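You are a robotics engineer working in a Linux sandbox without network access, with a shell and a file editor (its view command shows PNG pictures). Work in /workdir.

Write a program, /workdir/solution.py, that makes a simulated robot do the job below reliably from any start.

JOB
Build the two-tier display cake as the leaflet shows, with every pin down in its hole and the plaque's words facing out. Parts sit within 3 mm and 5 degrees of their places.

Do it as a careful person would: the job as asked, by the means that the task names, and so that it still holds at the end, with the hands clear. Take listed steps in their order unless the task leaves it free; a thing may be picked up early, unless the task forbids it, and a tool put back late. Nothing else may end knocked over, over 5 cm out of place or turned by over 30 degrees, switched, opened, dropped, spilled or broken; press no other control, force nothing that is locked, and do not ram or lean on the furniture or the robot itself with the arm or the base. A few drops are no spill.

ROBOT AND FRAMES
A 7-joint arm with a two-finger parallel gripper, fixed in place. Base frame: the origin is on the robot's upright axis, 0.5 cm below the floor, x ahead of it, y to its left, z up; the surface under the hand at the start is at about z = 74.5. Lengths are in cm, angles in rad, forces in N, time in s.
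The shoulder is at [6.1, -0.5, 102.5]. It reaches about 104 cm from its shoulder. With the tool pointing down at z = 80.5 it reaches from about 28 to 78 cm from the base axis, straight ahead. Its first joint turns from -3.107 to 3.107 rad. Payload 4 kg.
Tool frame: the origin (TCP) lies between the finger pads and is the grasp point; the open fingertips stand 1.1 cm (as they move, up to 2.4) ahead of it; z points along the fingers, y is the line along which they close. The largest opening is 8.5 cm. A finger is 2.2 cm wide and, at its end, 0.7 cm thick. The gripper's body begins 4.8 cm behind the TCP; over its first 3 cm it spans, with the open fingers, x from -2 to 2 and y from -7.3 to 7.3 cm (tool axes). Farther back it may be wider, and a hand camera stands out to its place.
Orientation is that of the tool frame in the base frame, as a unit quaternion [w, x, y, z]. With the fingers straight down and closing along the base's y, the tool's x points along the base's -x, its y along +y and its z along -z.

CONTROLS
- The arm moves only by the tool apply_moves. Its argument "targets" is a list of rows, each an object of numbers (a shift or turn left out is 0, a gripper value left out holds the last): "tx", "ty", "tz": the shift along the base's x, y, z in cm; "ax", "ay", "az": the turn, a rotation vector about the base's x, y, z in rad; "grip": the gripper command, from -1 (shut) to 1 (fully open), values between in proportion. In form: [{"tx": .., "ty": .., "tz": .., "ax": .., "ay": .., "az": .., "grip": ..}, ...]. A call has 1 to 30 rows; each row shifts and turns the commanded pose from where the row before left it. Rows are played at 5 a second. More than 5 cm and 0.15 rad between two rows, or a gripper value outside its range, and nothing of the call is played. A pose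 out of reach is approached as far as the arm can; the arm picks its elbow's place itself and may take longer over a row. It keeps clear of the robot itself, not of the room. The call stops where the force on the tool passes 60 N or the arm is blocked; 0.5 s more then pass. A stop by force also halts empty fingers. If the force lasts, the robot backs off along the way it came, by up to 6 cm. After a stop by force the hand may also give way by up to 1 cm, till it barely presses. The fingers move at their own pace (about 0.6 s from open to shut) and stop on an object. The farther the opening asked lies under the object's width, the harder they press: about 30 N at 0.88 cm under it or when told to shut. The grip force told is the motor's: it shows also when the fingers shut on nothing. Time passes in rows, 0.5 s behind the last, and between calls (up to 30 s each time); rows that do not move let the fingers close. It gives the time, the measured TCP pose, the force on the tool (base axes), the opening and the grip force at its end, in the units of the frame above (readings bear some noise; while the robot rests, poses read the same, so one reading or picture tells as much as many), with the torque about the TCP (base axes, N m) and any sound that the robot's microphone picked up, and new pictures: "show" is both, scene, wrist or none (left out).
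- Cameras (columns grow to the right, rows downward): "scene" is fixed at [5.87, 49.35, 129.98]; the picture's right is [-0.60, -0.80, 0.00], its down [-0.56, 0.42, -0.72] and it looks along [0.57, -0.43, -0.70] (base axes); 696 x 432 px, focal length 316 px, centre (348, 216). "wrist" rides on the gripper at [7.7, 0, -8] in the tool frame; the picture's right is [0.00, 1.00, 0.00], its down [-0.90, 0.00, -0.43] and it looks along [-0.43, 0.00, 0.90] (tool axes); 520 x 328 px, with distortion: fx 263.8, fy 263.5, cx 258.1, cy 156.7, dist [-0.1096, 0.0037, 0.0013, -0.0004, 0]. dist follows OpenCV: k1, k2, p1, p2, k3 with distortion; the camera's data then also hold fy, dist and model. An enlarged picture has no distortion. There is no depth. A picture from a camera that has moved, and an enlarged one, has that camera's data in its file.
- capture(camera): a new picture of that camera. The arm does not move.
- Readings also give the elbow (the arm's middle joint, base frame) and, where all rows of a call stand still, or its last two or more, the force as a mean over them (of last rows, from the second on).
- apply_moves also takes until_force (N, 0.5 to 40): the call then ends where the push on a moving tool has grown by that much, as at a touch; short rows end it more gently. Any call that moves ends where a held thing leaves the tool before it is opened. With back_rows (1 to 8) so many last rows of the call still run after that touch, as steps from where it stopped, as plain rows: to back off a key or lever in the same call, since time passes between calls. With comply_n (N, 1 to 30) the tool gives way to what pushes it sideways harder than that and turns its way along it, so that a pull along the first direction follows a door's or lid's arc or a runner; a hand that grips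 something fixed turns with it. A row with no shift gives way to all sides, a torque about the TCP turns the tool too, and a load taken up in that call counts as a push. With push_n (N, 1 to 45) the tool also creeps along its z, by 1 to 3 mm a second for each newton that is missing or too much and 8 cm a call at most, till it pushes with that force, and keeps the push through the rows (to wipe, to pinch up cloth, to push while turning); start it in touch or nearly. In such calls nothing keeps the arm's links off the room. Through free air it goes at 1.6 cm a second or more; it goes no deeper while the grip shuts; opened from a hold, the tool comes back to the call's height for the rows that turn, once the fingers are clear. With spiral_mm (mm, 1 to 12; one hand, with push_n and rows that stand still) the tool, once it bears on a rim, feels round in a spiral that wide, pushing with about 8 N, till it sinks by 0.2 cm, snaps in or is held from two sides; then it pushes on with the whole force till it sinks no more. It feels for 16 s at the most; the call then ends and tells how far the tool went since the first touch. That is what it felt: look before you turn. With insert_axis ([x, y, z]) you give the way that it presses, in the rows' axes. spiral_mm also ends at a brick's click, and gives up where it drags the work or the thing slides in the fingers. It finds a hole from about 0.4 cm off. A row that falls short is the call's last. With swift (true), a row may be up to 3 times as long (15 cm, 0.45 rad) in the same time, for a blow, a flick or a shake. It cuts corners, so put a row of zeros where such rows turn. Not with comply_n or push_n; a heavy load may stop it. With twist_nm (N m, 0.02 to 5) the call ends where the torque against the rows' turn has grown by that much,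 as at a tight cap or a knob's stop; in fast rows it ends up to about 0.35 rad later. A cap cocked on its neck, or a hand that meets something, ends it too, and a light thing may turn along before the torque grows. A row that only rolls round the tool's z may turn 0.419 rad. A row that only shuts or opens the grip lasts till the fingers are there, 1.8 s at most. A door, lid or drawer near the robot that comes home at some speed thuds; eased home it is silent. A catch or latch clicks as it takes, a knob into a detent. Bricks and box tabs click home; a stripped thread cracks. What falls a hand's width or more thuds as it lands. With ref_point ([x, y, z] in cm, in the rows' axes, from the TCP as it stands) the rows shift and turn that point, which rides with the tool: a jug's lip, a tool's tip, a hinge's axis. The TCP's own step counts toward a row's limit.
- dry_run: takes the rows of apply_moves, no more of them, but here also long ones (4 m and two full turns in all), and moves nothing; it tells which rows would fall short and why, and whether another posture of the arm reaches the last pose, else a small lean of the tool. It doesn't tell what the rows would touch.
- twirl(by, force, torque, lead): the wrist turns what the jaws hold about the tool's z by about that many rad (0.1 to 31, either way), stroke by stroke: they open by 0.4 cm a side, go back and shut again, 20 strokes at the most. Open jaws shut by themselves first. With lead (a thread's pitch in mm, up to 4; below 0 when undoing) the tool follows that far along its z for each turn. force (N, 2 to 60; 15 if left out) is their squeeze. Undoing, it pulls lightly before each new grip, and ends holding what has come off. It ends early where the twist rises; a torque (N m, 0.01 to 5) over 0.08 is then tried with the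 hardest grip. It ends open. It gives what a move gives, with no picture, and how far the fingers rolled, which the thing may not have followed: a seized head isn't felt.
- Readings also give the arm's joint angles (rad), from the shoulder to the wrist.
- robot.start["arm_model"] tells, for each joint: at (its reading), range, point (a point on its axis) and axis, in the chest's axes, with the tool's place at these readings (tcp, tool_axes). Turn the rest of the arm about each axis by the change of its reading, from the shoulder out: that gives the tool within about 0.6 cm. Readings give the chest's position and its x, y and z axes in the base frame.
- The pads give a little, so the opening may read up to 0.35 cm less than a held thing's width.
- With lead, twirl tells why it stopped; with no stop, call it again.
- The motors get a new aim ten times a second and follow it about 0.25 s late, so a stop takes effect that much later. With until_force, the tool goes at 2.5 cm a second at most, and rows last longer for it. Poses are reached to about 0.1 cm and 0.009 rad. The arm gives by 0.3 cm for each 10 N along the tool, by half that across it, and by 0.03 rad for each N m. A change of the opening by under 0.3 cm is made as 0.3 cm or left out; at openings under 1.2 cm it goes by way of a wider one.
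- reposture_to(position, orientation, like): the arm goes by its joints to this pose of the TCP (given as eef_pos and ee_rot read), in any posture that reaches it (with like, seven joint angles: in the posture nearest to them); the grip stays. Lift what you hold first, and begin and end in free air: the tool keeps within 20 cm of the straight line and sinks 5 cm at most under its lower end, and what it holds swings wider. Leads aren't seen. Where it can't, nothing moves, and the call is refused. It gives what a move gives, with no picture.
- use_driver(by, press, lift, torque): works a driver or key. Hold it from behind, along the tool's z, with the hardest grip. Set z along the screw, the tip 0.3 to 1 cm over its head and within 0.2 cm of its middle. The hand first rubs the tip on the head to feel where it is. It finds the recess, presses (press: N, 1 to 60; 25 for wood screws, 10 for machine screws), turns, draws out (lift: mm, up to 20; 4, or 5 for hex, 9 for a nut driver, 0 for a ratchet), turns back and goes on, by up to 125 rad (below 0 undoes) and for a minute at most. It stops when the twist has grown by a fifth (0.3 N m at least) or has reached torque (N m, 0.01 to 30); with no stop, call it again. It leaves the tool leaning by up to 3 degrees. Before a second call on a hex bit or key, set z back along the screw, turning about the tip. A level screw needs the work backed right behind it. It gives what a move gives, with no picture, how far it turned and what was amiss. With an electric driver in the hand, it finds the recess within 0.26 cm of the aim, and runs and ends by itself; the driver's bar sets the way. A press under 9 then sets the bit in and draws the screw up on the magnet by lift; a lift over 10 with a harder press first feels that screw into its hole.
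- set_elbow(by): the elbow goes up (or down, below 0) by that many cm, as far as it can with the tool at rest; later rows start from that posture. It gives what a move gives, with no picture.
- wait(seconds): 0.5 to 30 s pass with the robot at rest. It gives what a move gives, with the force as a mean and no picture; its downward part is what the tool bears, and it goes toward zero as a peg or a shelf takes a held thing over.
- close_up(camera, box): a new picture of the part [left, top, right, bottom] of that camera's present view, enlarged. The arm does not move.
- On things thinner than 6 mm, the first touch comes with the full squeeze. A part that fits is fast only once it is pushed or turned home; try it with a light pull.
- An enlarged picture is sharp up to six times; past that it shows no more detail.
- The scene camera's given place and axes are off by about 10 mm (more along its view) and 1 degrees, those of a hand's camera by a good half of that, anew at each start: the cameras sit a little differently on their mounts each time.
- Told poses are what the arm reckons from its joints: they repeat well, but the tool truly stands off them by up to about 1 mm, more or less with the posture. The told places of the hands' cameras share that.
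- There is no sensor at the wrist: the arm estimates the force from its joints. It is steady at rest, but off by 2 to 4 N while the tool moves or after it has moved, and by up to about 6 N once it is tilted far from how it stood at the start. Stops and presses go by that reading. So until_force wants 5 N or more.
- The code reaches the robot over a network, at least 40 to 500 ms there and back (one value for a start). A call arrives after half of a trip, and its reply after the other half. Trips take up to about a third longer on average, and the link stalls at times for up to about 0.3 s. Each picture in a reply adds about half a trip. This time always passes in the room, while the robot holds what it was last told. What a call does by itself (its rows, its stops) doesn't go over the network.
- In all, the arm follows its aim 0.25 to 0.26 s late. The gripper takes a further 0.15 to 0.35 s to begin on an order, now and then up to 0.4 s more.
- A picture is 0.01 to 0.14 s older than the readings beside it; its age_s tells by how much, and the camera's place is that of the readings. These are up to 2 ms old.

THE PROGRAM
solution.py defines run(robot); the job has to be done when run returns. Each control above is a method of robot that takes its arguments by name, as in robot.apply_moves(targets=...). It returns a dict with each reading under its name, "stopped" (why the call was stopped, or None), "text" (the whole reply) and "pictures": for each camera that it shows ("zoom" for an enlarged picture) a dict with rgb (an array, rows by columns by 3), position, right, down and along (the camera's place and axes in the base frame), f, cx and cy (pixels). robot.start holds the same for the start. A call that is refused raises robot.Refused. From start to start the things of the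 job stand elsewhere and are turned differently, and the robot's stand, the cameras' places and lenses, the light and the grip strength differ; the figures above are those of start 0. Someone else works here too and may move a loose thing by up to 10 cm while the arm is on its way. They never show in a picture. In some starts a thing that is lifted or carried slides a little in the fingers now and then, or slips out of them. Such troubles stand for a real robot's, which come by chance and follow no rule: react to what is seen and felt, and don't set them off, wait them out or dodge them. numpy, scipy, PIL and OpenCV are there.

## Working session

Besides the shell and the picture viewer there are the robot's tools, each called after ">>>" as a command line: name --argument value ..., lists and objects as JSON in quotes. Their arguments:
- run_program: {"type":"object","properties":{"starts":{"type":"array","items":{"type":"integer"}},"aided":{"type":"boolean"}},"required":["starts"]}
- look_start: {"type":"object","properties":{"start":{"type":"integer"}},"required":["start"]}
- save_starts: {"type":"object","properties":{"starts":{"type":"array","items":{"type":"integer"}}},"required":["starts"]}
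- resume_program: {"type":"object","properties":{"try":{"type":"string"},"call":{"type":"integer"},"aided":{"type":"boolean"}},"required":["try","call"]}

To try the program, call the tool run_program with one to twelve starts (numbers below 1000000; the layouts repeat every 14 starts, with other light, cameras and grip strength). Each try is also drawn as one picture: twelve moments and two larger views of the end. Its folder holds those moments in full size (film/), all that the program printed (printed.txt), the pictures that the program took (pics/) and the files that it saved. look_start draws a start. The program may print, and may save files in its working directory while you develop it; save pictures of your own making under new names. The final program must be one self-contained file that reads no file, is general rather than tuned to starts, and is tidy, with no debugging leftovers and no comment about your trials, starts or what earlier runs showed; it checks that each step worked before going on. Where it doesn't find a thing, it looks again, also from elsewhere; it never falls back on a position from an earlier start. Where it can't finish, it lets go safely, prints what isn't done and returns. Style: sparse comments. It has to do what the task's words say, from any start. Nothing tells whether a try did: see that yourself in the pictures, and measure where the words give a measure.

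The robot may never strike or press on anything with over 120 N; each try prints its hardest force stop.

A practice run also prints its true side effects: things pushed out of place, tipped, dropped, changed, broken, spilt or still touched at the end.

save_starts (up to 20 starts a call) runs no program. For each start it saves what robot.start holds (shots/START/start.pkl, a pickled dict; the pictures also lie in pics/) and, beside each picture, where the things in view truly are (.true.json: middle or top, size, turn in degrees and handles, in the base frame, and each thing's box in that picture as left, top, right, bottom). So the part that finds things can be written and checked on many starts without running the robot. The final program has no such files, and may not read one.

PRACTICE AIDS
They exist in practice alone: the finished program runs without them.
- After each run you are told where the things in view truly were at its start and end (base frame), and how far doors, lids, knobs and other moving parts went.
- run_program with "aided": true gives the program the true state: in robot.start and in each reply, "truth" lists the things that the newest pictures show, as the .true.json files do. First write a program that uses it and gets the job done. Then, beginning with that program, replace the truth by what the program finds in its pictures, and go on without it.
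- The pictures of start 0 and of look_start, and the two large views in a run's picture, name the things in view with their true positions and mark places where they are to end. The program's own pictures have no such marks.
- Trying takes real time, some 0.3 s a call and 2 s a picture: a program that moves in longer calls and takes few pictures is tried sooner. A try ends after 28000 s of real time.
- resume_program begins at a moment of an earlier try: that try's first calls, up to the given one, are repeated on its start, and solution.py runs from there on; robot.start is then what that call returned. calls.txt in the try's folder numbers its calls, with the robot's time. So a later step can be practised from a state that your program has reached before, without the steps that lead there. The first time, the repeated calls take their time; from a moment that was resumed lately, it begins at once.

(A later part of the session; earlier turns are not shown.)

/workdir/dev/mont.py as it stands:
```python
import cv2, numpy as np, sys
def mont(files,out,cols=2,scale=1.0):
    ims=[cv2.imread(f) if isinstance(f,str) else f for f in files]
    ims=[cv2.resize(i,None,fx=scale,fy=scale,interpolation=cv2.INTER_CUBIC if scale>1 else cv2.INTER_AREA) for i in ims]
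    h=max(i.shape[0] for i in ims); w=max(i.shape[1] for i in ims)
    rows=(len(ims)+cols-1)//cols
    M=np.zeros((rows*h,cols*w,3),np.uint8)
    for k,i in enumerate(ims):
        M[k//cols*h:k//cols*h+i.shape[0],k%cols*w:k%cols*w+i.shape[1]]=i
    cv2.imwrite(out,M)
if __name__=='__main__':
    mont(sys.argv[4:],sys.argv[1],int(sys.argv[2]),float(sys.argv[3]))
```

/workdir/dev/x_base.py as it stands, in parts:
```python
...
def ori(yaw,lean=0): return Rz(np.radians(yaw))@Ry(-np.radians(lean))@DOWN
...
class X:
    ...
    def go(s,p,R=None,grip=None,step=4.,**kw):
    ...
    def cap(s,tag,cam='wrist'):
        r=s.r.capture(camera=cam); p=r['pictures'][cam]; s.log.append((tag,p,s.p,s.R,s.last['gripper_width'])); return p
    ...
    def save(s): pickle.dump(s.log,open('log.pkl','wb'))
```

View /workdir/dev/a.png

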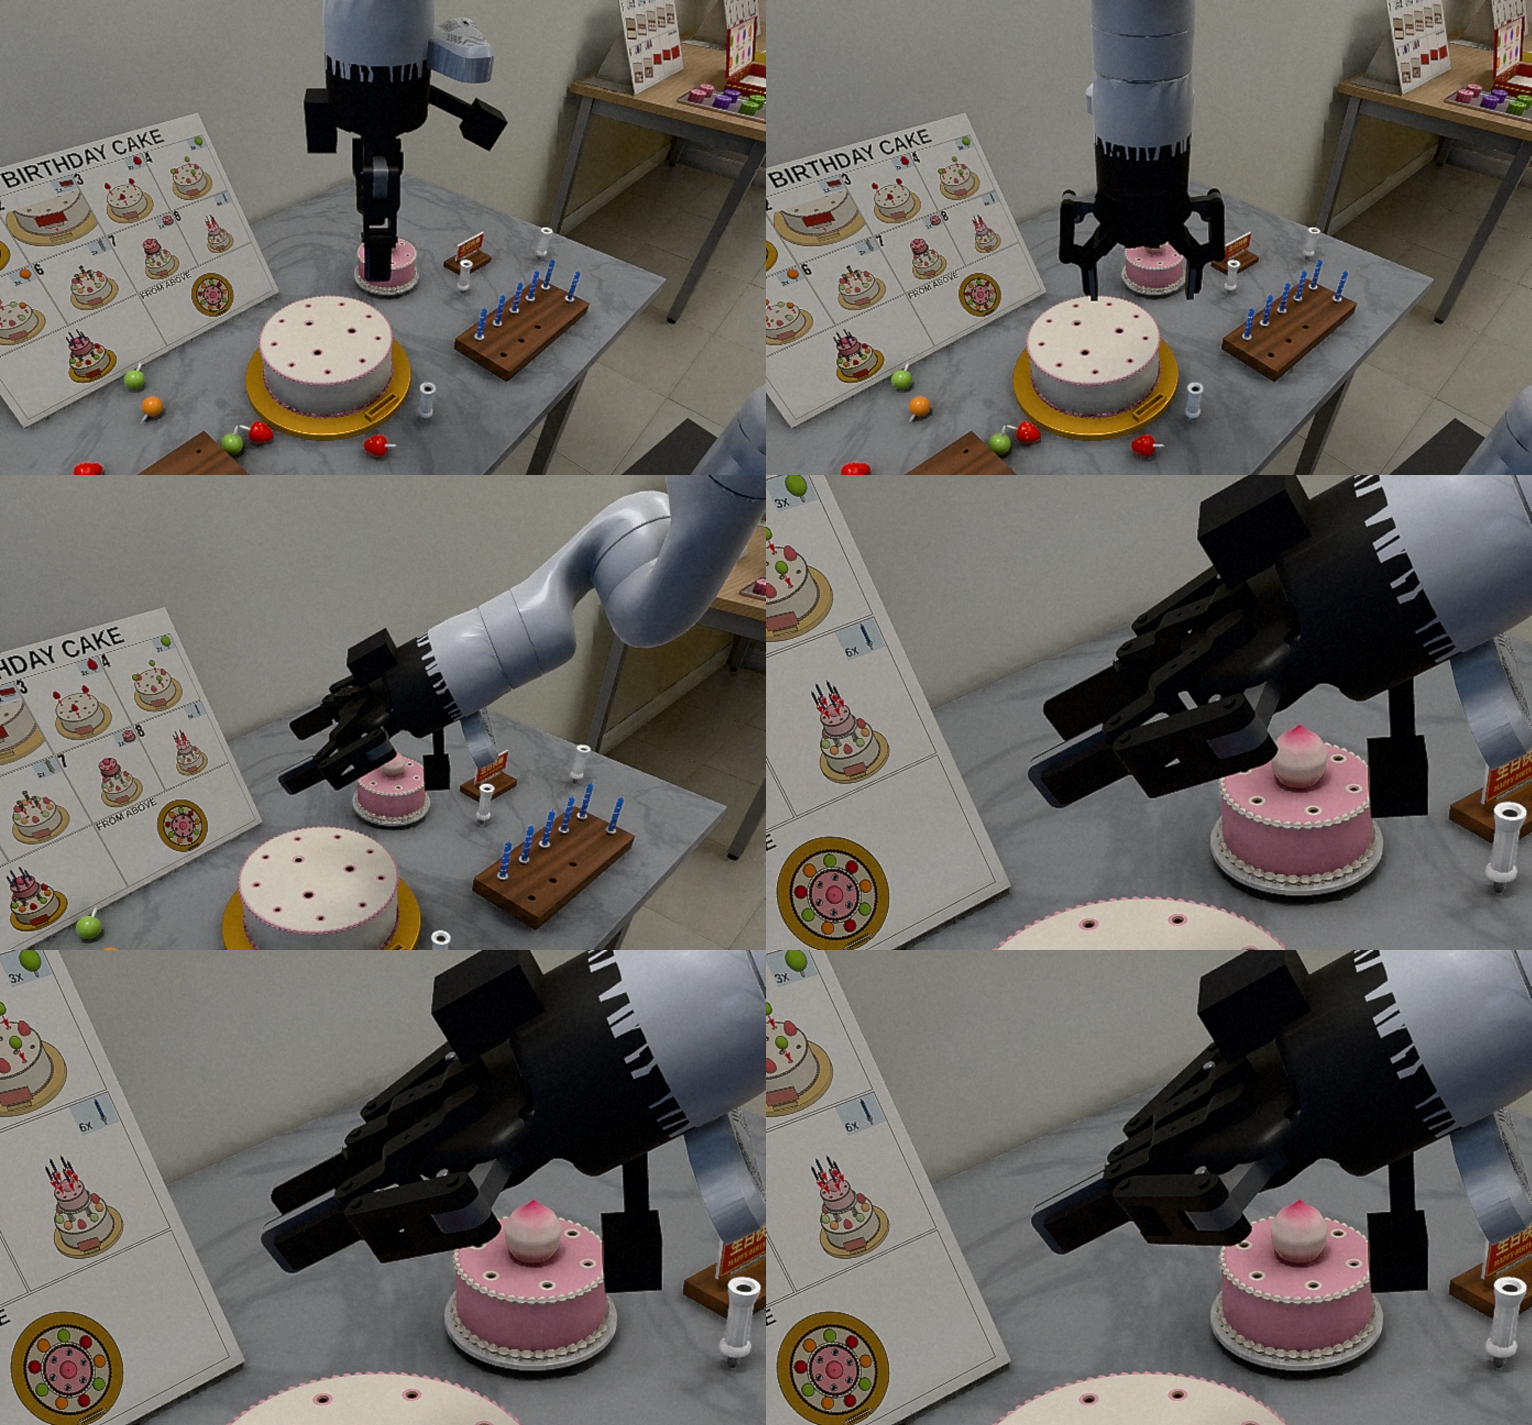

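View /workdir/dev/b.png

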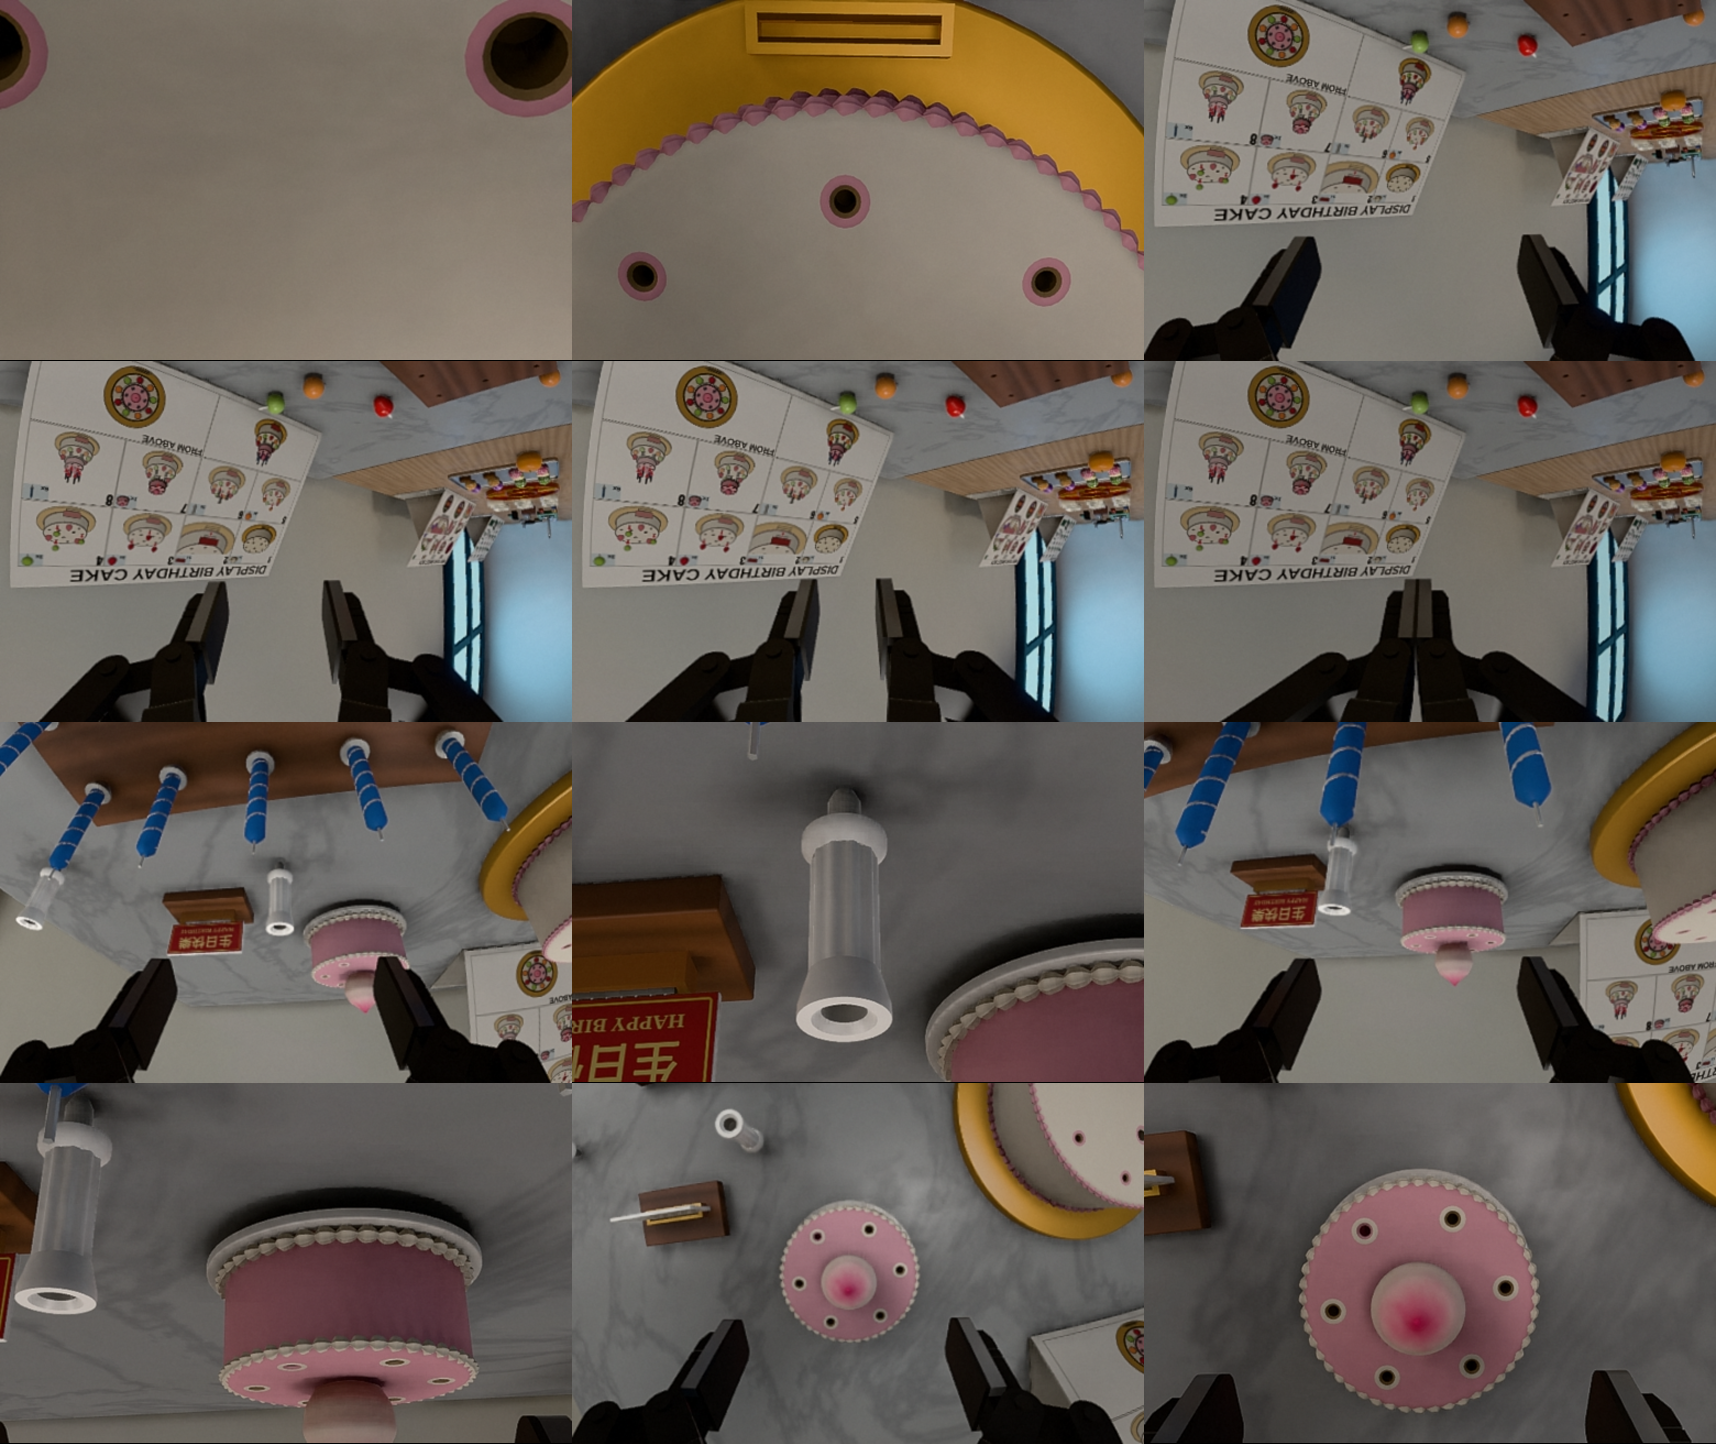

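```bash
cd /workdir
cat dev/x_base.py > solution.py; cat >> solution.py <<'E'
def run(robot):
    x=X(robot)
    try:
        x.go([38,20,108],ori(120))
        x.go([40,0,108],ori(180))
        x.go([40,10,100],ori(270,-60)); 
        x.go([40,10,105],ori(270,-125)); x.cap('pole')
        x.go([35,10,105],ori(310,-125)); x.cap('pole')
        x.go([35,10,115],ori(290,-150)); x.cap('pole')
        x.go([40,10,100],ori(270,-60)); 
        x.go([40,0,108],ori(180))
        for tgt in ([35,56,105],[35,56,112],[10,45,112],[-8,35,105],[-15,40,100],[20,50,118]):
            d=np.array(tgt)-[30,30,108]
            print(tgt,robot.dry_run(targets=[dict(tx=-10.,ty=30.,az=.8),dict(tx=float(d[0]),ty=float(d[1]),tz=float(d[2]),az=.4)])['text'])
        P=np.array([45,5,100.])
        x.go(P,ori(180))
        for i in range(4): x.go(P,ori(180))
        for d in ([.03,0,0],[.03,0,0],[.03,0,0],[.1,0,0],[-.05,0,0],[-.05,0,0],[0,.05,0],[0,.05,0],[0,-.05,0],[0,0,-.3],[0,0,-.3],[0,0,-.3],[0,0,-1],[0,0,-1],[0,0,-1],[0,0,1],[0,0,1]):
            x.go(x.p+d)
        t=time.time()
        r=robot.reposture_to(position=[45,20,105],orientation=[0,1,0,0],like=[.5,.4,0,1.4,0,1.3,0.4]); print(r['text'],time.time()-t)
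    finally:
        x.save()
E
```

```text
(no output)
```

>>> run_program --starts '[3]' --aided true

```text
start 3: the program ran to its end; ended at 42 s after 40 calls; force stops 0; side effects: none; picture: runs/006_start3/film.png
truly, at the start (base frame, cm): large display cake middle [63.3, 17.7, 77.1], turned -87.0 degrees; wax strawberry middle [69.6, 56.8, 74.5], turned -2.0 degrees; green melon ball middle [64.4, 36.3, 75.0], turned 151.0 degrees; orange melon ball middle [65.5, 41.4, 74.2], turned -64.0 degrees; wax strawberry middle [40.2, 26.3, 74.5], turned 78.0 degrees; green melon ball middle [32.1, 49.3, 74.2], turned 152.0 degrees; orange melon ball middle [50.7, 22.5, 74.2], turned 119.0 degrees; wax strawberry middle [40.0, 4.4, 74.5], turned 54.0 degrees; green melon ball middle [28.7, 51.4, 74.4], turned -99.0 degrees; orange melon ball middle [66.9, 30.2, 74.7], turned -127.0 degrees; cake pillar middle [47.9, -0.9, 76.3], turned 17.0 degrees; cake pillar middle [45.3, -11.6, 76.3], turned 15.0 degrees; cake pillar middle [73.7, 0.9, 76.3], turned -157.0 degrees; small display cake middle [84.5, -0.2, 78.1], turned -87.0 degrees; birthday candle middle [59.9, -24.6, 77.7], turned 112.0 degrees; birthday candle middle [57.4, -5.8, 77.7], turned 112.0 degrees
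truly, at the end (base frame, cm): large display cake middle [63.3, 17.7, 77.1], turned -87.0 degrees; wax strawberry middle [69.6, 56.8, 74.5], turned -2.0 degrees; green melon ball middle [64.4, 36.3, 75.0], turned 151.0 degrees; orange melon ball middle [65.5, 41.4, 74.2], turned -64.0 degrees; wax strawberry middle [40.2, 26.3, 74.5], turned 78.0 degrees; green melon ball middle [32.1, 49.3, 74.2], turned 152.0 degrees; orange melon ball middle [50.7, 22.5, 74.2], turned 119.0 degrees; wax strawberry middle [40.0, 4.4, 74.5], turned 54.0 degrees; green melon ball middle [28.7, 51.4, 74.4], turned -99.0 degrees; orange melon ball middle [66.9, 30.2, 74.7], turned -127.0 degrees; cake pillar middle [47.9, -0.9, 76.3], turned 17.0 degrees; cake pillar middle [45.3, -11.6, 76.3], turned 15.0 degrees; cake pillar middle [73.7, 0.9, 76.3], turned -157.0 degrees; small display cake middle [84.5, -0.2, 78.1], turned -87.0 degrees; birthday candle middle [59.9, -24.6, 77.7], turned 112.0 degrees; birthday candle middle [57.4, -5.8, 77.7], turned 112.0 degrees
 [-0.204, 1.014, -2.443, 2.525, 1.438, 2.039, 3.065] [-0.5, 0.2, -1.2]
go [ 38.07  17.26 106.4 ] err [0. 0. 0.] [0. 0. 0.] None 20.4 [-0.206, 1.019, -2.443, 2.525, 1.443, 2.04, 3.07] [-0.7, 0.3, -2.0]
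go [ 38.02  17.26 106.4 ] err [0.04 0.01 0.  ] [0. 0. 0.] None 21.2 [-0.204, 1.019, -2.443, 2.525, 1.443, 2.04, 3.07] [-0.6, 0.0, -1.9]
go [ 38.01  17.27 106.4 ] err [0.05 0.   0.  ] [0. 0. 0.] None 22.0 [-0.204, 1.019, -2.443, 2.525, 1.443, 2.04, 3.07] [-0.4, 0.1, -1.9]
go [ 38.06  17.32 106.4 ] err [ 0.   -0.05  0.  ] [0. 0. 0.] None 22.8 [-0.204, 1.019, -2.443, 2.525, 1.443, 2.04, 3.07] [-0.6, 0.1, -2.0]
go [ 38.06  17.32 106.4 ] err [-0.08  0.02 -0.01] [0. 0. 0.] None 23.6 [-0.201, 1.014, -2.438, 2.525, 1.442, 2.039, 3.063] [-0.1, -0.9, -1.7]
go [ 37.98  17.29 106.39] err [0.   0.05 0.  ] [0. 0. 0.] None 24.5 [-0.201, 1.014, -2.438, 2.525, 1.442, 2.039, 3.063] [0.0, -0.8, -1.7]
go [ 37.98  17.34 106.09] err [ 0.11 -0.01  0.12] [0. 0. 0.] None 25.3 [-0.201, 1.019, -2.433, 2.529, 1.447, 2.039, 3.061] [-1.0, -0.5, -2.0]
go [ 38.09  17.33 105.91] err [ 0.11  0.07 -0.02] [ 0.0286  0.0107 -0.0212] None 26.4 [-0.314, 0.953, -2.375, 2.532, 1.491, 1.876, 3.056] [-0.4, -0.2, -1.0]
go [ 38.2   17.4  105.59] err [-0.01  0.    0.3 ] [-0.0029  0.0007  0.0017] None 27.2 [-0.314, 0.953, -2.374, 2.532, 1.491, 1.878, 3.056] [-0.2, -0.2, -1.1]
go [ 38.19  17.4  104.89] err [ 0.09 -0.01  0.71] [-0.0069  0.0007 -0.0003] None 28.0 [-0.307, 0.955, -2.36, 2.534, 1.494, 1.876, 3.058] [-0.7, -0.2, -2.0]
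go [ 38.28  17.39 104.6 ] err [0.11 0.1  0.75] [-0.0003  0.0083 -0.0017] None 28.8 [-0.319, 0.949, -2.342, 2.532, 1.504, 1.852, 3.06] [0.3, -0.2, -1.7]
go [ 38.39  17.49 104.35] err [0.08 0.08 0.61] [-0.0085  0.0089  0.0004] None 29.7 [-0.314, 0.955, -2.328, 2.529, 1.506, 1.85, 3.063] [-1.0, 0.9, -1.1]
go [ 38.47  17.57 105.96] err [-0.03  0.   -0.04] [ 0.0014  0.0023 -0.0009] None 30.5 [-0.199, 1.037, -2.416, 2.505, 1.457, 2.039, 3.061] [-1.0, -0.6, -1.8]
go [ 38.44  17.57 106.92] err [-0.23  0.04 -0.09] [-0.002  -0.0109 -0.0079] None 31.4 [-0.197, 1.009, -2.423, 2.487, 1.445, 2.042, 3.06] [-1.0, -0.7, -3.1]
t: 42.1
eef_pos: [45.01, 19.99, 105.01]
ee_rot: [-0.001, 1.0, 0.002, 0.001]
ft_force: [0.8, 0.8, -0.9]
moment: [-0.09, 0.04, 0.03]
gripper_width: 8.53
grasp_force: 0.0
joint angles: [0.714, 0.318, 0.34, 1.475, -0.106, 1.365, -0.363]
elbow: [16.5, 8.3, 142.4]
chest position: [0.01, 0.01, 102.48]
chest axes: [[1.0, 0.0, 0.0], [0.0, 1.0, 0.0], [0.0, 0.0, 1.0]] 3.8394224643707275
```

```bash
cd /workdir; R=$(ls -d runs/* | tail -1); cut -c1-330 $R/printed.txt | head -24; python3 - $R <<'E'
import pickle,sys
sys.path.insert(0,'dev')
from mont import mont
L=pickle.load(open(sys.argv[1]+'/log.pkl','rb'))
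mont([l[1]['rgb'][...,::-1] for l in L],'dev/a.png',3,1.0)
E
```

```text
go [ 38  20 108] err [-0.94  2.4  -0.01] [ 0.      0.     -0.4401] None 4.0 [-0.093, 1.049, -2.108, 1.534, 0.997, 2.051, 3.061] [-0.7, 0.2, -1.2]
go [ 40   0 108] err [-3.01 22.27 -0.06] [ 0.      0.     -1.4802] None 5.0 [-0.096, 1.049, -2.11, 1.539, 0.995, 2.051, 3.067] [0.0, 1.5, -0.7]
go [ 40  10 100] err [-3.13 12.29  7.85] [-0.0625  1.5344 -2.6361] None 5.8 [-0.101, 1.051, -2.119, 1.555, 0.998, 2.042, 3.067] [0.6, 0.9, -1.2]
go [ 40  10 105] err [-1.91  7.71  1.88] [-0.0825  1.7207 -0.892 ] None 8.2 [-0.33, 0.885, -2.344, 2.531, 1.506, 1.836, 3.042] [-1.1, 1.7, -3.0]
go [ 35  10 105] err [3.1  7.71 1.88] [-0.7122  1.714  -1.382 ] None 9.3 [-0.456, 0.81, -2.316, 2.532, 1.536, 1.672, 3.058] [-0.1, 0.9, -2.4]
go [ 35  10 115] err [ 3.11  7.86 -8.03] [-0.702   1.8381 -0.7242] None 10.3 [-0.445, 0.817, -2.32, 2.529, 1.534, 1.686, 3.061] [0.2, 0.2, -1.3]
go [ 40  10 100] err [-1.81  7.81  7.  ] [ 0.6675  1.012  -1.7253] None 11.3 [-0.422, 0.838, -2.327, 2.527, 1.531, 1.719, 3.063] [-0.3, 1.4, -2.6]
go [ 40   0 108] err [-1.77 17.61 -0.99] [ 0.7421 -0.7206 -0.8024] None 12.4 [-0.248, 0.974, -2.409, 2.522, 1.478, 1.974, 3.058] [-0.4, 0.5, -2.5]
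[35, 56, 105] would fall short: row 1, 2 (row 1: joint 4, 6, 7 at its end (1 is at the shoulder); short by 25.9 cm and 0.663 rad; another posture of the arm reaches the last pose)
[35, 56, 112] would fall short: row 1, 2 (row 1: joint 4, 6, 7 at its end (1 is at the shoulder); short by 25.9 cm and 0.663 rad; another posture of the arm reaches the last pose)
[10, 45, 112] would fall short: row 1, 2 (row 1: joint 4, 6, 7 at its end (1 is at the shoulder); short by 25.9 cm and 0.663 rad; another posture of the arm reaches the last pose)
[-8, 35, 105] would fall short: row 1, 2 (row 1: joint 4, 6, 7 at its end (1 is at the shoulder); short by 25.9 cm and 0.663 rad; another posture of the arm reaches the last pose)
[-15, 40, 100] would fall short: row 1, 2 (row 1: joint 4, 6, 7 at its end (1 is at the shoulder); short by 25.9 cm and 0.663 rad; another posture of the arm reaches the last pose)
[20, 50, 118] would fall short: row 1, 2 (row 1: joint 4, 6, 7 at its end (1 is at the shoulder); short by 25.9 cm and 0.663 rad; another posture of the arm reaches the last pose)
go [ 45.   5. 100.] err [-6.74 12.45  6.85] [ 0.7364 -0.7192 -0.7901] None 13.9 [-0.199, 1.012, -2.436, 2.525, 1.459, 2.046, 3.058] [-0.7, 0.0, -0.8]
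go [ 45.   5. 100.] err [-6.89 12.39  6.79] [ 0.7341 -0.7105 -0.7942] None 14.7 [-0.202, 1.012, -2.443, 2.524, 1.45, 2.042, 3.058] [-0.6, 0.5, -2.2]
go [ 45.   5. 100.] err [-6.89 12.3   6.71] [ 0.7254 -0.7146 -0.7919] None 15.5 [-0.202, 1.011, -2.44, 2.522, 1.445, 2.044, 3.061] [-0.8, -0.2, -1.8]
go [ 45.   5. 100.] err [-6.99 12.3   6.52] [ 0.7254 -0.7146 -0.7919] None 16.3 [-0.201, 1.007, -2.436, 2.529, 1.443, 2.04, 3.051] [-1.0, -0.4, -1.7]
go [ 45.   5. 100.] err [-7.02 12.26  6.4 ] [ 0.7178 -0.7071 -0.7842] None 17.1 [-0.204, 1.016, -2.443, 2.525, 1.44, 2.039, 3.065] [-0.3, 0.1, -1.2]
go [ 38.01  17.26 106.4 ] err [-0.04  0.    0.01] [0. 0. 0.] None 17.9 [-0.204, 1.014, -2.443, 2.525, 1.438, 2.039, 3.065] [-0.3, 0.1, -1.2]
go [ 38.    17.26 106.41] err [-0.03  0.   -0.01] [0. 0. 0.] None 18.8 [-0.204, 1.014, -2.443, 2.525, 1.438, 2.039, 3.065] [-0.4, 0.3, -1.2]
go [ 38.    17.26 106.4 ] err [-0.03  0.    0.  ] [0. 0. 0.] None 19.6 [-0.204, 1.014, -2.443, 2.525, 1.438, 2.039, 3.065] [-0.5, 0.2, -1.2]
go [ 38.07  17.26 106.4 ] err [0. 0. 0.] [0. 0. 0.] None 20.4 [-0.206, 1.019, -2.443, 2.525, 1.443, 2.04, 3.07] [-0.7, 0.3, -2.0]
go [ 38.02  17.26 106.4 ] err [0.04 0.01 0.  ] [0. 0. 0.] None 21.2 [-0.204, 1.019, -2.443, 2.525, 1.443, 2.04, 3.07] [-0.6, 0.0, -1.9]
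```

View /workdir/dev/a.png

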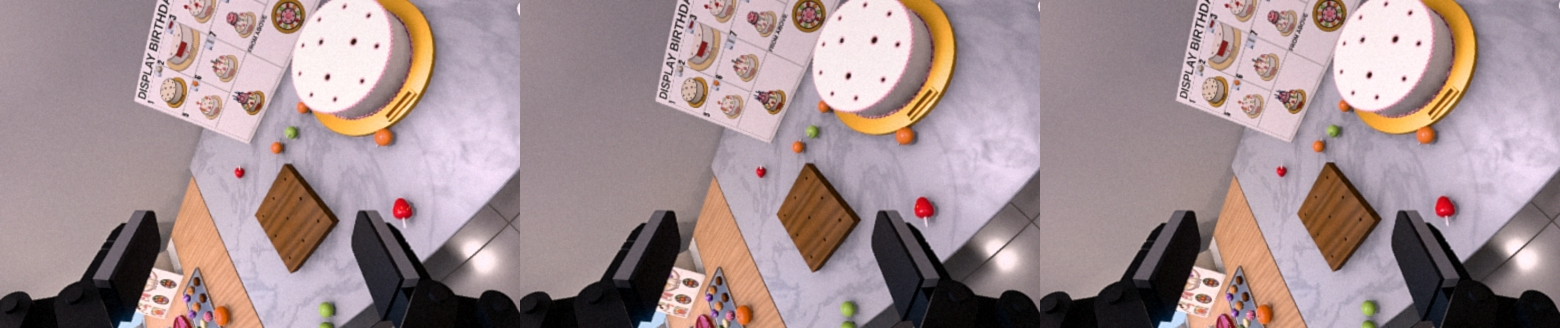

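```bash
cd /workdir; cat > dev/t_kin.py <<'E'
import pickle,re,numpy as np,sys
sys.path.insert(0,'dev')
from x_base import *
st=pickle.load(open('shots/0/start.pkl','rb'))
m=st['arm_model']; ch=np.array(st['chest position'])
at=np.array(m['at']);P=np.array(m['point'])+ch;A=np.array(m['axis']);A/=np.linalg.norm(A,axis=1)[:,None];T=np.array(m['tcp'])+ch;R0=np.array(m['tool_axes']).T; rng=np.array(m['range'])
def fk(q):
    R=np.eye(3);t=np.zeros(3);ps=[];ax=[]
    Rs=Rot.from_rotvec(A*(q-at)[:,None]).as_matrix()
    for i in range(7):
        ps.append(R@P[i]+t);ax.append(R@A[i])
        t=t+R@(P[i]-Rs[i]@P[i]);R=R@Rs[i]
    return R@T+t,R@R0,np.array(ps),np.array(ax)
print(np.round(fk(np.zeros(7))[0],2),np.round(fk(np.zeros(7))[1],2));print(np.round(fk(np.zeros(7))[2],2),np.round(fk(np.zeros(7))[3],2))
def ik(q,p,R):
    for i in range(4):
        p0,R_,ps,ax=fk(q); J=np.vstack([np.cross(ax,p0-ps).T/100,ax.T]); e=np.r_[(p-p0)/100,Rot.from_matrix(R@R_.T).as_rotvec()]
        q=q+J.T@np.linalg.solve(J@J.T+1e-5*np.eye(6),e)
    return q
qs=[np.array(st['joint angles'])]
for l in open('runs/005_start0/printed.txt'):
    if l.startswith('go'): qs.append(np.array(eval(re.findall(r'\[[^\]]*\]',l)[3])))
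for a,b in zip(qs,qs[1:]):
    p0,Ra=fk(a)[:2];p1,Rb=fk(b)[:2];w=Rot.from_matrix(Rb@Ra.T).as_rotvec();q=a.copy()
    for s in np.linspace(0,1,21)[1:]: q=ik(q,p0+s*(p1-p0),Rot.from_rotvec(w*s).as_matrix()@Ra)
    print(np.round(q-b,2),b)
E
python3 dev/t_kin.py
cat > dev/t_cal.py <<'E'
import pickle,numpy as np,sys,cv2
sys.path.insert(0,'dev')
from x_base import *
from scipy.optimize import least_squares
L=pickle.load(open('runs/005_start0/log.pkl','rb'))
obs=[]
for tag,p,tp,tR,w in L:
    if tag!='cakez': continue
    Rc=np.array([p['right'],p['down'],p['along']]).T
    print(np.round(tR.T@(p['position']-tp),3),np.round(tR.T@Rc,4).ravel(),p['f'],p['cx'],p['cy'],p.get('fy'))
    g=cv2.GaussianBlur(p['rgb'].astype(np.float32)[...,0],(0,0),.7); bg=cv2.morphologyEx(g,cv2.MORPH_CLOSE,np.ones((35,35)))
    n,lab,stt,cen=cv2.connectedComponentsWithStats((g<.7*bg).astype(np.uint8))
    for i in range(1,n):
        if not 20<stt[i,4]<500: continue
        d=Rc@[(cen[i,0]+.5-p['cx'])/p['f'],(cen[i,1]+.5-p['cy'])/p['f'],1]; X=p['position']+d*(82.3-p['position'][2])/d[2]
        v=X[:2]-[52.3,22.5]; r=np.hypot(*v); a=np.degrees(np.arctan2(v[1],v[0]))+171
        if r<8.0 and stt[i,4]>.6*stt[i,2]*stt[i,3]:
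            k=round(a/40)%9 if r>5 else 9+round((a-60)/120)%3
            obs.append((p,Rc,cen[i]+.5,k))
def res(x):
    o=[]
    for p,Rc,uv,k in obs:
        a=x[9]+np.radians(40*k if k<9 else 60+120*(k-9)); r=x[10] if k<9 else x[11]
        X=x[6:9]+[r*np.cos(a),r*np.sin(a),0]
        c=Rot.from_rotvec(x[3:6]).as_matrix().T@(Rc.T@(X-p['position'])-x[:3])
        o+=[p['cx']+p['f']*c[0]/c[2]-uv[0],p['cy']+p['f']*c[1]/c[2]-uv[1]]
    return np.array(o)
r=least_squares(res,np.r_[np.zeros(6),52.3,22.5,82.3,np.radians(-171),7,3.6],loss='soft_l1')
print(len(obs),np.round(r.x,4),np.degrees(r.x[9]),np.median(abs(r.fun)),np.sqrt(np.diag(np.linalg.inv(r.jac.T@r.jac))).round(3))
E
python3 dev/t_cal.py
```

```text
[6.0000e+00 1.4000e-01 2.0694e+02] [[-1. -0. -0.]
 [ 0. -1.  0.]
 [-0.  0.  1.]]
[[ 5.9900e+00  0.0000e+00  8.9640e+01]
 [ 5.9900e+00 -5.3000e-01  1.0248e+02]
 [ 5.9900e+00 -1.1800e+00  1.2352e+02]
 [ 5.9900e+00 -5.4000e-01  1.4456e+02]
 [ 5.9900e+00  1.0000e-01  1.6540e+02]
 [ 5.9900e+00  1.1000e-01  1.7599e+02]
 [ 5.9900e+00  1.4000e-01  1.9273e+02]] [[ 0.  0.  1.]
 [-0.  1.  0.]
 [-0.  0. -1.]
 [ 0.  1.  0.]
 [ 0. -0. -1.]
 [ 0.  1. -0.]
 [ 0. -0. -1.]]
[ 0.  0.  0.  0. -0.  0.  0.] [ 0.665  0.38   0.658  1.438 -0.229  1.4   -2.798]
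[-0. -0. -0. -0.  0. -0. -0.] [ 0.81   0.576  0.585  1.497 -0.333  1.171 -2.958]
[-0. -0. -0. -0.  0. -0. -0.] [ 0.553  1.065  0.511  0.586 -0.41   1.99  -3.067]
[-0. -0. -0. -0.  0. -0. -0.] [ 0.627  0.559  0.332  1.463 -0.192  1.15  -2.005]
[-0.  0. -0. -0.  0. -0. -0.] [ 0.464  0.588  0.075  1.389 -0.047  1.169 -1.077]
[-0.  0. -0. -0.  0.  0. -0.] [ 0.349  0.621 -0.175  1.339  0.113  1.192 -0.187]
[-0.   -0.   -0.01 -0.    0.   -0.   -0.  ] [ 0.815  0.771  0.433  1.019 -0.01   1.609 -2.211]
[-0.08 -0.01 -0.09 -0.    0.07 -0.01 -0.07] [ 1.143  0.22   0.747  2.185 -0.326  0.367 -2.953]
[-0. -0. -0. -0.  0. -0. -0.] [ 0.878  0.644  0.712  1.492 -0.436  1.171 -3.06 ]
[-0.06 -0.01 -0.08 -0.    0.02 -0.   -0.02] [ 1.166  0.258  0.663  1.588 -0.166  1.346 -2.66 ]
[ 0.02  0.    0.03  0.   -0.01  0.    0.01] [ 0.925  0.286  0.346  1.691 -0.098  1.185 -1.162]
[-0.01 -0.   -0.01 -0.    0.   -0.   -0.  ] [ 1.168  0.309  0.668  1.703 -0.197  1.199 -2.676]
[-0.04 -0.01 -0.05 -0.   -0.01 -0.02  0.01] [ 0.602  0.325  0.592  2.34  -1.936  0.929 -0.646]
[-0. -0. -0. -0. -0. -0.  0.] [ 0.604  0.325  0.592  2.34  -1.934  0.929 -0.648]
[ 0. -0. -0. -0.  0. -0. -0.] [ 0.604  0.325  0.592  2.34  -1.934  0.929 -0.648]
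[ 0. -0. -0. -0.  0. -0. -0.] [ 0.604  0.325  0.592  2.34  -1.934  0.929 -0.648]
[ 0. -0. -0. -0.  0. -0. -0.] [ 0.604  0.325  0.592  2.34  -1.934  0.929 -0.648]
[-0.12 -0.1  -0.25 -0.    0.14 -0.07 -0.14] [ 0.749  0.555  1.21   1.602 -0.536  1.36  -2.613]
[-0.18 -0.08 -0.26 -0.   -0.03 -0.15  0.03] [ 0.496  0.464  1.021  2.379 -1.649  0.576 -1.267]
[ 0.75  0.21  1.08  0.03  0.76  0.29 -0.84] [-0.079  0.456 -0.007  2.529 -3.058  0.569 -0.019]
[ 0.14 -0.02  0.2   0.01 -0.08  0.01  0.07] [-0.25   0.375 -0.356  1.571 -3.    -1.216 -0.126]
[ 0.01 -0.01  0.23  0.   -0.22  0.01  0.02] [-0.019  1.276 -0.482  0.162 -2.702 -2.04  -0.07 ]
[ 7.77  -0.092 -8.12 ] [ 8.000e-04 -9.017e-01 -4.323e-01  1.000e+00 -2.000e-04  2.200e-03
 -2.200e-03 -4.323e-01  9.017e-01] 335.4 259.7 163.8 None
[ 7.758 -0.04  -8.193] [-8.000e-04 -9.021e-01 -4.315e-01  1.000e+00 -0.000e+00 -1.900e-03
  1.700e-03 -4.316e-01  9.021e-01] 335.4 259.7 163.8 None
[ 7.754 -0.055 -8.092] [ 7.000e-04 -9.029e-01 -4.300e-01  1.000e+00  1.000e-03 -1.000e-04
  6.000e-04 -4.298e-01  9.030e-01] 335.4 259.7 163.8 None
[ 7.753 -0.    -8.129] [-3.100e-03 -9.026e-01 -4.306e-01  1.000e+00 -3.000e-03 -1.100e-03
 -3.000e-04 -4.305e-01  9.025e-01] 335.4 259.7 163.8 None
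[ 7.738  0.031 -8.125] [-4.100e-03 -9.023e-01 -4.312e-01  1.000e+00 -3.900e-03 -1.300e-03
 -6.000e-04 -4.312e-01  9.023e-01] 335.4 259.7 163.8 None
[ 7.752 -0.057 -8.067] [ 2.300e-03 -9.033e-01 -4.289e-01  9.999e-01  1.800e-03  1.700e-03
 -7.000e-04 -4.290e-01  9.033e-01] 335.4 259.7 163.8 None
[ 7.735e+00 -4.000e-03 -8.122e+00] [ 1.800e-03 -9.032e-01 -4.292e-01  1.000e+00  1.700e-03  4.000e-04
  4.000e-04 -4.293e-01  9.032e-01] 335.4 259.7 163.8 None
82 [ 5.47600e-01 -3.92500e-01 -4.15300e-01 -2.00000e-03 -5.70000e-03
  1.34000e-02  5.22583e+01  2.24792e+01  8.22378e+01 -2.99490e+00
  7.11660e+00  3.60480e+00] -171.59691780652756 0.16590493760709535 [0.107 0.097 0.52  0.004 0.004 0.009 0.01  0.009 0.036 0.01  0.159 0.082]
```

```bash
cd /workdir; mkdir -p dev/src
cat > dev/src/10_base.py <<'E'
"""Builds the two-tier display cake. Lengths in cm, angles in rad, base frame unless named."""
import cv2
import numpy as np
from scipy.ndimage import map_coordinates
from scipy.optimize import least_squares
from scipy.spatial.transform import Rotation

UP = np.array([0.0, 0.0, 1.0])
rad = np.radians
norm = np.linalg.norm


class Setback(Exception):
    """A step did not work and may be tried again."""


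# ---------------------------------------------------------------- geometry

def unit(v):
    v = np.asarray(v, float)
    return v / np.maximum(norm(v, axis=-1, keepdims=True), 1e-9)


def rot(vector):
    return Rotation.from_rotvec(vector).as_matrix()


def rotvec(matrix):
    return Rotation.from_matrix(matrix).as_rotvec()


def rot_z(angle):
    return rot(np.multiply.outer(angle, UP))


def heading(angle):
    return np.stack([np.cos(angle), np.sin(angle), np.zeros_like(angle)], -1)


def bearing(v):
    return np.arctan2(v[..., 1], v[..., 0])


def wrap(angle, period=2 * np.pi):
    return (angle + period / 2) % period - period / 2


def angle_between(a, b):
    return np.arccos(np.clip(np.sum(unit(a) * unit(b), -1), -1, 1))


def swing(a, b):
    """Rotation vector of the shortest turn from direction a to direction b."""
    return unit(np.cross(a, b) + [1e-8, 0, 0]) * angle_between(a, b)[..., None]


def at_height(point, z):
    return np.array([point[0], point[1], z])


def flat_distance(a, b):
    return norm((np.asarray(a) - b)[..., :2], axis=-1)


E
cat > dev/src/20_arm.py <<'E'
# ---------------------------------------------------------------- arm

TOOL_DOWN = np.diag([1.0, -1.0, -1.0])
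FULL_OPENING = 8.5


class Kinematics:
    """Predicts what the arm can reach and how its joints follow a path."""

    def __init__(self, start):
        model = start["arm_model"]
        origin, axes = np.array(start["chest position"]), np.array(start["chest axes"])
        self.zero = np.array(model["at"])
        self.limits = np.array(model["range"])
        self.points = origin + np.array(model["point"]) @ axes
        self.axes = unit(np.array(model["axis"]) @ axes)
        self.tcp = origin + np.array(model["tcp"]) @ axes
        self.tool = (np.array(model["tool_axes"]) @ axes).T
        self.shoulder = at_height(self.points[0], self.points[1, 2])
        self.upper = norm(self.points[3] - self.points[1])
        self.fore = norm(self.points[5] - self.points[3])
        self.hand = norm(self.tcp - self.points[5])

    def forward(self, joints):
        turn, shift, points, axes = np.eye(3), np.zeros(3), [], []
        for point, axis, step in zip(self.points, self.axes, rot(self.axes * (joints - self.zero)[:, None])):
            points.append(turn @ point + shift)
            axes.append(turn @ axis)
            shift = shift + turn @ (point - step @ point)
            turn = turn @ step
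        return turn @ self.tcp + shift, turn @ self.tool, np.array(points), np.array(axes)

    def follow(self, joints, poses):
        """Joint angles after the poses, or None if a joint would reach its end."""
        for position, turn in poses:
            for _ in range(3):
                p, R, points, axes = self.forward(joints)
                J = np.vstack([np.cross(axes, p - points).T / 100, axes.T])
                error = np.r_[(position - p) / 100, rotvec(turn @ R.T)]
                joints = joints + J.T @ np.linalg.solve(J @ J.T + 1e-5 * np.eye(6), error)
            slack = np.minimum(joints - self.limits[:, 0], self.limits[:, 1] - joints)
            if slack.min() < 0.02 or norm(error) > 0.004 or joints[5] < 0.1:
                return None
        return joints

    def slack(self, p, R):
        """How far poses lie inside the elbow-up working range; below 0 they are outside."""
        z, x = R[..., 2], R[..., 0]
        span = p - self.hand * z - self.shoulder
        length = norm(span, axis=-1)
        along = span / length[..., None]
        above = unit(UP - along * along[..., 2:])
        cos = np.clip((self.upper ** 2 + length ** 2 - self.fore ** 2) / (2 * self.upper * length), -1, 1)
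        elbow = self.upper * (along * cos[..., None] + above * np.sqrt(1 - cos ** 2)[..., None])
        forearm = unit(span - elbow)
        hinge = unit(np.cross(forearm, z))
        bend = angle_between(forearm, z)
        forearm_roll = angle_between(hinge, np.cross(UP, along))
        hand_roll = angle_between(x, np.cross(z, hinge))
        return np.min([(self.upper + self.fore - 1.0 - length) / 15, (length - 27) / 15,
                       (norm(span[..., :2], axis=-1) - 20) / 15, bend - 0.3, self.limits[5, 1] - 0.08 - bend,
                       2.3 - forearm_roll, 2.8 - hand_roll], axis=0)

    def split(self, p, R):
        """A pose as azimuth, radius, height, lean (two values) and twist about the tool."""
        azimuth = bearing(p - self.shoulder)
        local = rot_z(-azimuth) @ R
        lean = swing(-UP, local[:, 2])
        twist = bearing((rot(-lean) @ local)[:, 0])
        return np.array([azimuth, flat_distance(p, self.shoulder), p[2], lean[0], lean[1], twist])

    def join(self, values):
        azimuth, radius, z, lean_x, lean_y, twist = values
        return (at_height(self.shoulder + radius * heading(azimuth), z),
                rot_z(azimuth) @ rot([lean_x, lean_y, 0]) @ rot_z(twist) @ TOOL_DOWN)

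    def arc(self, a, b):
        """Poses from one split pose to another, one for each row."""
        change = np.abs(b - a)
        length = norm([change[0] * max(a[1], b[1]), change[1], change[2]])
        count = int(max(length / 4.0, (change[0] + norm(change[3:5]) + change[5]) / 0.14)) + 1
        return [self.join(a + (b - a) * k / count) for k in range(1, count + 1)]


def line(start, end, step=3.0):
    """Poses on the straight way between two poses, one for each row."""
    shift, turn = end[0] - start[0], rotvec(end[1] @ start[1].T)
    count = int(max(norm(shift) / step, norm(turn) / 0.13)) + 1
    return [(start[0] + shift * k / count, rot(turn * k / count) @ start[1]) for k in range(1, count + 1)]


class Arm:
    """Plays poses on the robot and keeps its latest readings."""

    def __init__(self, robot):
        self.robot = robot
        self.kin = Kinematics(robot.start)
        self.note(robot.start)

    def note(self, reply):
        w, x, y, z = reply["ee_rot"]
        self.p = np.array(reply["eef_pos"], float)
        self.R = Rotation.from_quat([x, y, z, w]).as_matrix()
        self.joints = np.array(reply["joint angles"], float)
        self.force = np.array(reply["ft_force"], float)
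        self.opening = reply["gripper_width"]
        self.stopped = reply["stopped"]

    @property
    def pose(self):
        return self.p, self.R

    def split_pose(self):
        values = self.kin.split(*self.pose)
        if abs(values[5]) > 2.0 and abs(self.joints[6]) > 2.0 and values[5] * self.joints[6] < 0:
            values[5] += 2 * np.pi * np.sign(self.joints[6])
        return values

    def play(self, poses, **options):
        """Moves through the poses; false if the robot stopped on the way."""
        for first in range(0, len(poses), 28):
            chunk = line(self.pose, poses[first], 4.5) + poses[first + 1:first + 28]
            rows = [dict(zip(("tx", "ty", "tz", "ax", "ay", "az"), np.r_[p - p0, rotvec(R @ R0.T)].tolist()))
                    for (p0, R0), (p, R) in zip([self.pose] + chunk, chunk)]
            self.note(self.robot.apply_moves(targets=rows[:30], **options))
            if self.stopped or norm(self.p - chunk[-1][0]) > 1.0:
                return False
        return True

    def slide(self, p, R=None, step=3.0, **options):
        return self.play(line(self.pose, (p, self.R if R is None else R), step), **options)

    def set_opening(self, width):
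        grip = float(np.clip(2 * width / FULL_OPENING - 1, -1, 1))
        self.note(self.robot.apply_moves(targets=[{"grip": grip}] * 3))

    def raise_elbow(self):
        self.note(self.robot.set_elbow(by=20))


E
cat > dev/x_dev.py <<'E'
import pickle, time
LOG=[]
def keep(tag,p,arm,extra=None):
    q=dict(p); q['rgb']=cv2.imencode('.png',p['rgb'])[1]; LOG.append((tag,q,arm.p,arm.R,arm.opening,extra))
def xcap(arm,tag,cam='wrist'):
    r=arm.robot.capture(camera=cam); keep(tag,r['pictures'][cam],arm,r.get('truth')); return r['pictures'][cam]
def xzoom(arm,tag,P,k,cam='wrist'):
    if cam=='wrist':
        d=arm.R.T@(P-arm.p)-[7.75,0,-8.12]; z=d@[-.43,0,.903]; u=258+264*d[1]/z; v=157+264*(d@[-.903,0,-.43])/z; W,H=520,328
    else:
        c=arm.robot.start['pictures']['scene']; d=np.array(P)-c['position']; z=d@c['along']
        u=c['cx']+c['f']*d@c['right']/z; v=c['cy']+c['f']*d@c['down']/z; W,H=696,432
    w,h=W/2/k/1.1,H/2/k/1.1; u=np.clip(u,w,W-w); v=np.clip(v,h,H-h)
    r=arm.robot.close_up(camera=cam,box=np.clip([u-w,v-h,u+w,v+h],0,[W,H,W,H]).tolist()); keep(tag,r['pictures']['zoom'],arm,r.get('truth')); return r['pictures']['zoom']
def xgo(arm,p,R):
    ok=arm.play(arm.kin.arc(arm.split_pose(),arm.kin.split(np.array(p,float),R)))
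    print('go',ok,np.round(p,1),np.round(arm.p-p,2),np.round(rotvec(arm.R@R.T),3),arm.joints.round(2),round(float(arm.kin.slack(np.array(p),R)),2),arm.stopped)
def ori(yaw,lean=0,side=0):
    return rot_z(rad(yaw))@rot([rad(side),-rad(lean),0])@TOOL_DOWN
def xlook(arm,P,d,R): xgo(arm,np.array(P)-R@(np.array([7.75,0,-8.12])+d*np.array([-.43,0,.903])),R)
def xsave(): pickle.dump(LOG,open('log.pkl','wb'))
E
cat > dev/show.py <<'E'
import pickle,sys,cv2,glob,re
sys.path.insert(0,'/workdir/dev')
from mont import mont
def load(run):
    L=pickle.load(open(glob.glob(f'/workdir/runs/{run}*/log.pkl')[0],'rb'))
    for l in L: l[1]['rgb']=cv2.imdecode(l[1]['rgb'],1)
    return L
if __name__=='__main__':
    L=load(sys.argv[1]); sel=[l for l in L if re.fullmatch(sys.argv[2],l[0])]
    print([l[0] for l in sel])
    mont([l[1]['rgb'][...,::-1] for l in sel],'/workdir/dev/'+(sys.argv[5] if len(sys.argv)>5 else 'a.png'),int(sys.argv[3]),float(sys.argv[4]))
E
cat dev/src/10_base.py dev/src/20_arm.py dev/x_dev.py > solution.py; cat >> solution.py <<'E'
def run(robot):
    a=Arm(robot)
    try:
        xgo(a,[42,10,108],ori(15))
        a.raise_elbow(); print(a.joints,a.p)
        xgo(a,[42,10,105],ori(100,100)); xcap(a,'pole')
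        xgo(a,[42,10,115],ori(110,135)); xcap(a,'pole')
        xgo(a,[35,10,115],ori(135,135)); xcap(a,'pole')
        xgo(a,[42,10,108],ori(15))
        for tgt in ([35,56,100],[35,56,112],[40,60,85],[10,45,112],[-8,35,105],[20,50,118]):
            d=np.array(tgt)-[32,30,108]
            print(tgt,robot.dry_run(targets=[dict(tx=-10.,ty=20.,az=.6),dict(tx=float(d[0]),ty=float(d[1]),tz=float(d[2]),az=.4)])['text'])
        P=np.array([45,5,100.]); xgo(a,P,ori(0))
        def cam():
            p=robot.capture(camera='wrist')['pictures']['wrist']; Rc=np.array([p['right'],p['down'],p['along']]).T
            R=Rc@np.array([[0,1,0],[-.9028,0,-.43],[-.43,0,.9028]]); return p['position']-R@[7.75,0,-8.12],R
        tot=np.zeros(3)
        for d in ([0,0,0],[0,0,0],[.04,0,0],[.04,0,0],[.04,0,0],[.1,0,0],[-.05,0,0],[-.05,0,0],[-.1,0,0],[0,.05,0],[0,.05,0],[0,.1,0],[0,-.1,0],[0,0,-.3],[0,0,-.3],[0,0,-.3],[0,0,-1],[0,0,-1],[0,0,-1],[0,0,1],[0,0,1]):
            a.note(robot.apply_moves(targets=[dict(tx=d[0],ty=d[1],tz=d[2])])); tot+=d; c=cam()
            print(d,'sum',tot.round(2),'eef',(a.p-P-tot).round(2),'cam',(c[0]-P-tot).round(2),rotvec(a.R@ori(0).T).round(3),rotvec(c[1]@ori(0).T).round(3))
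    finally:
        xsave()
E
```

```text
(no output)
```

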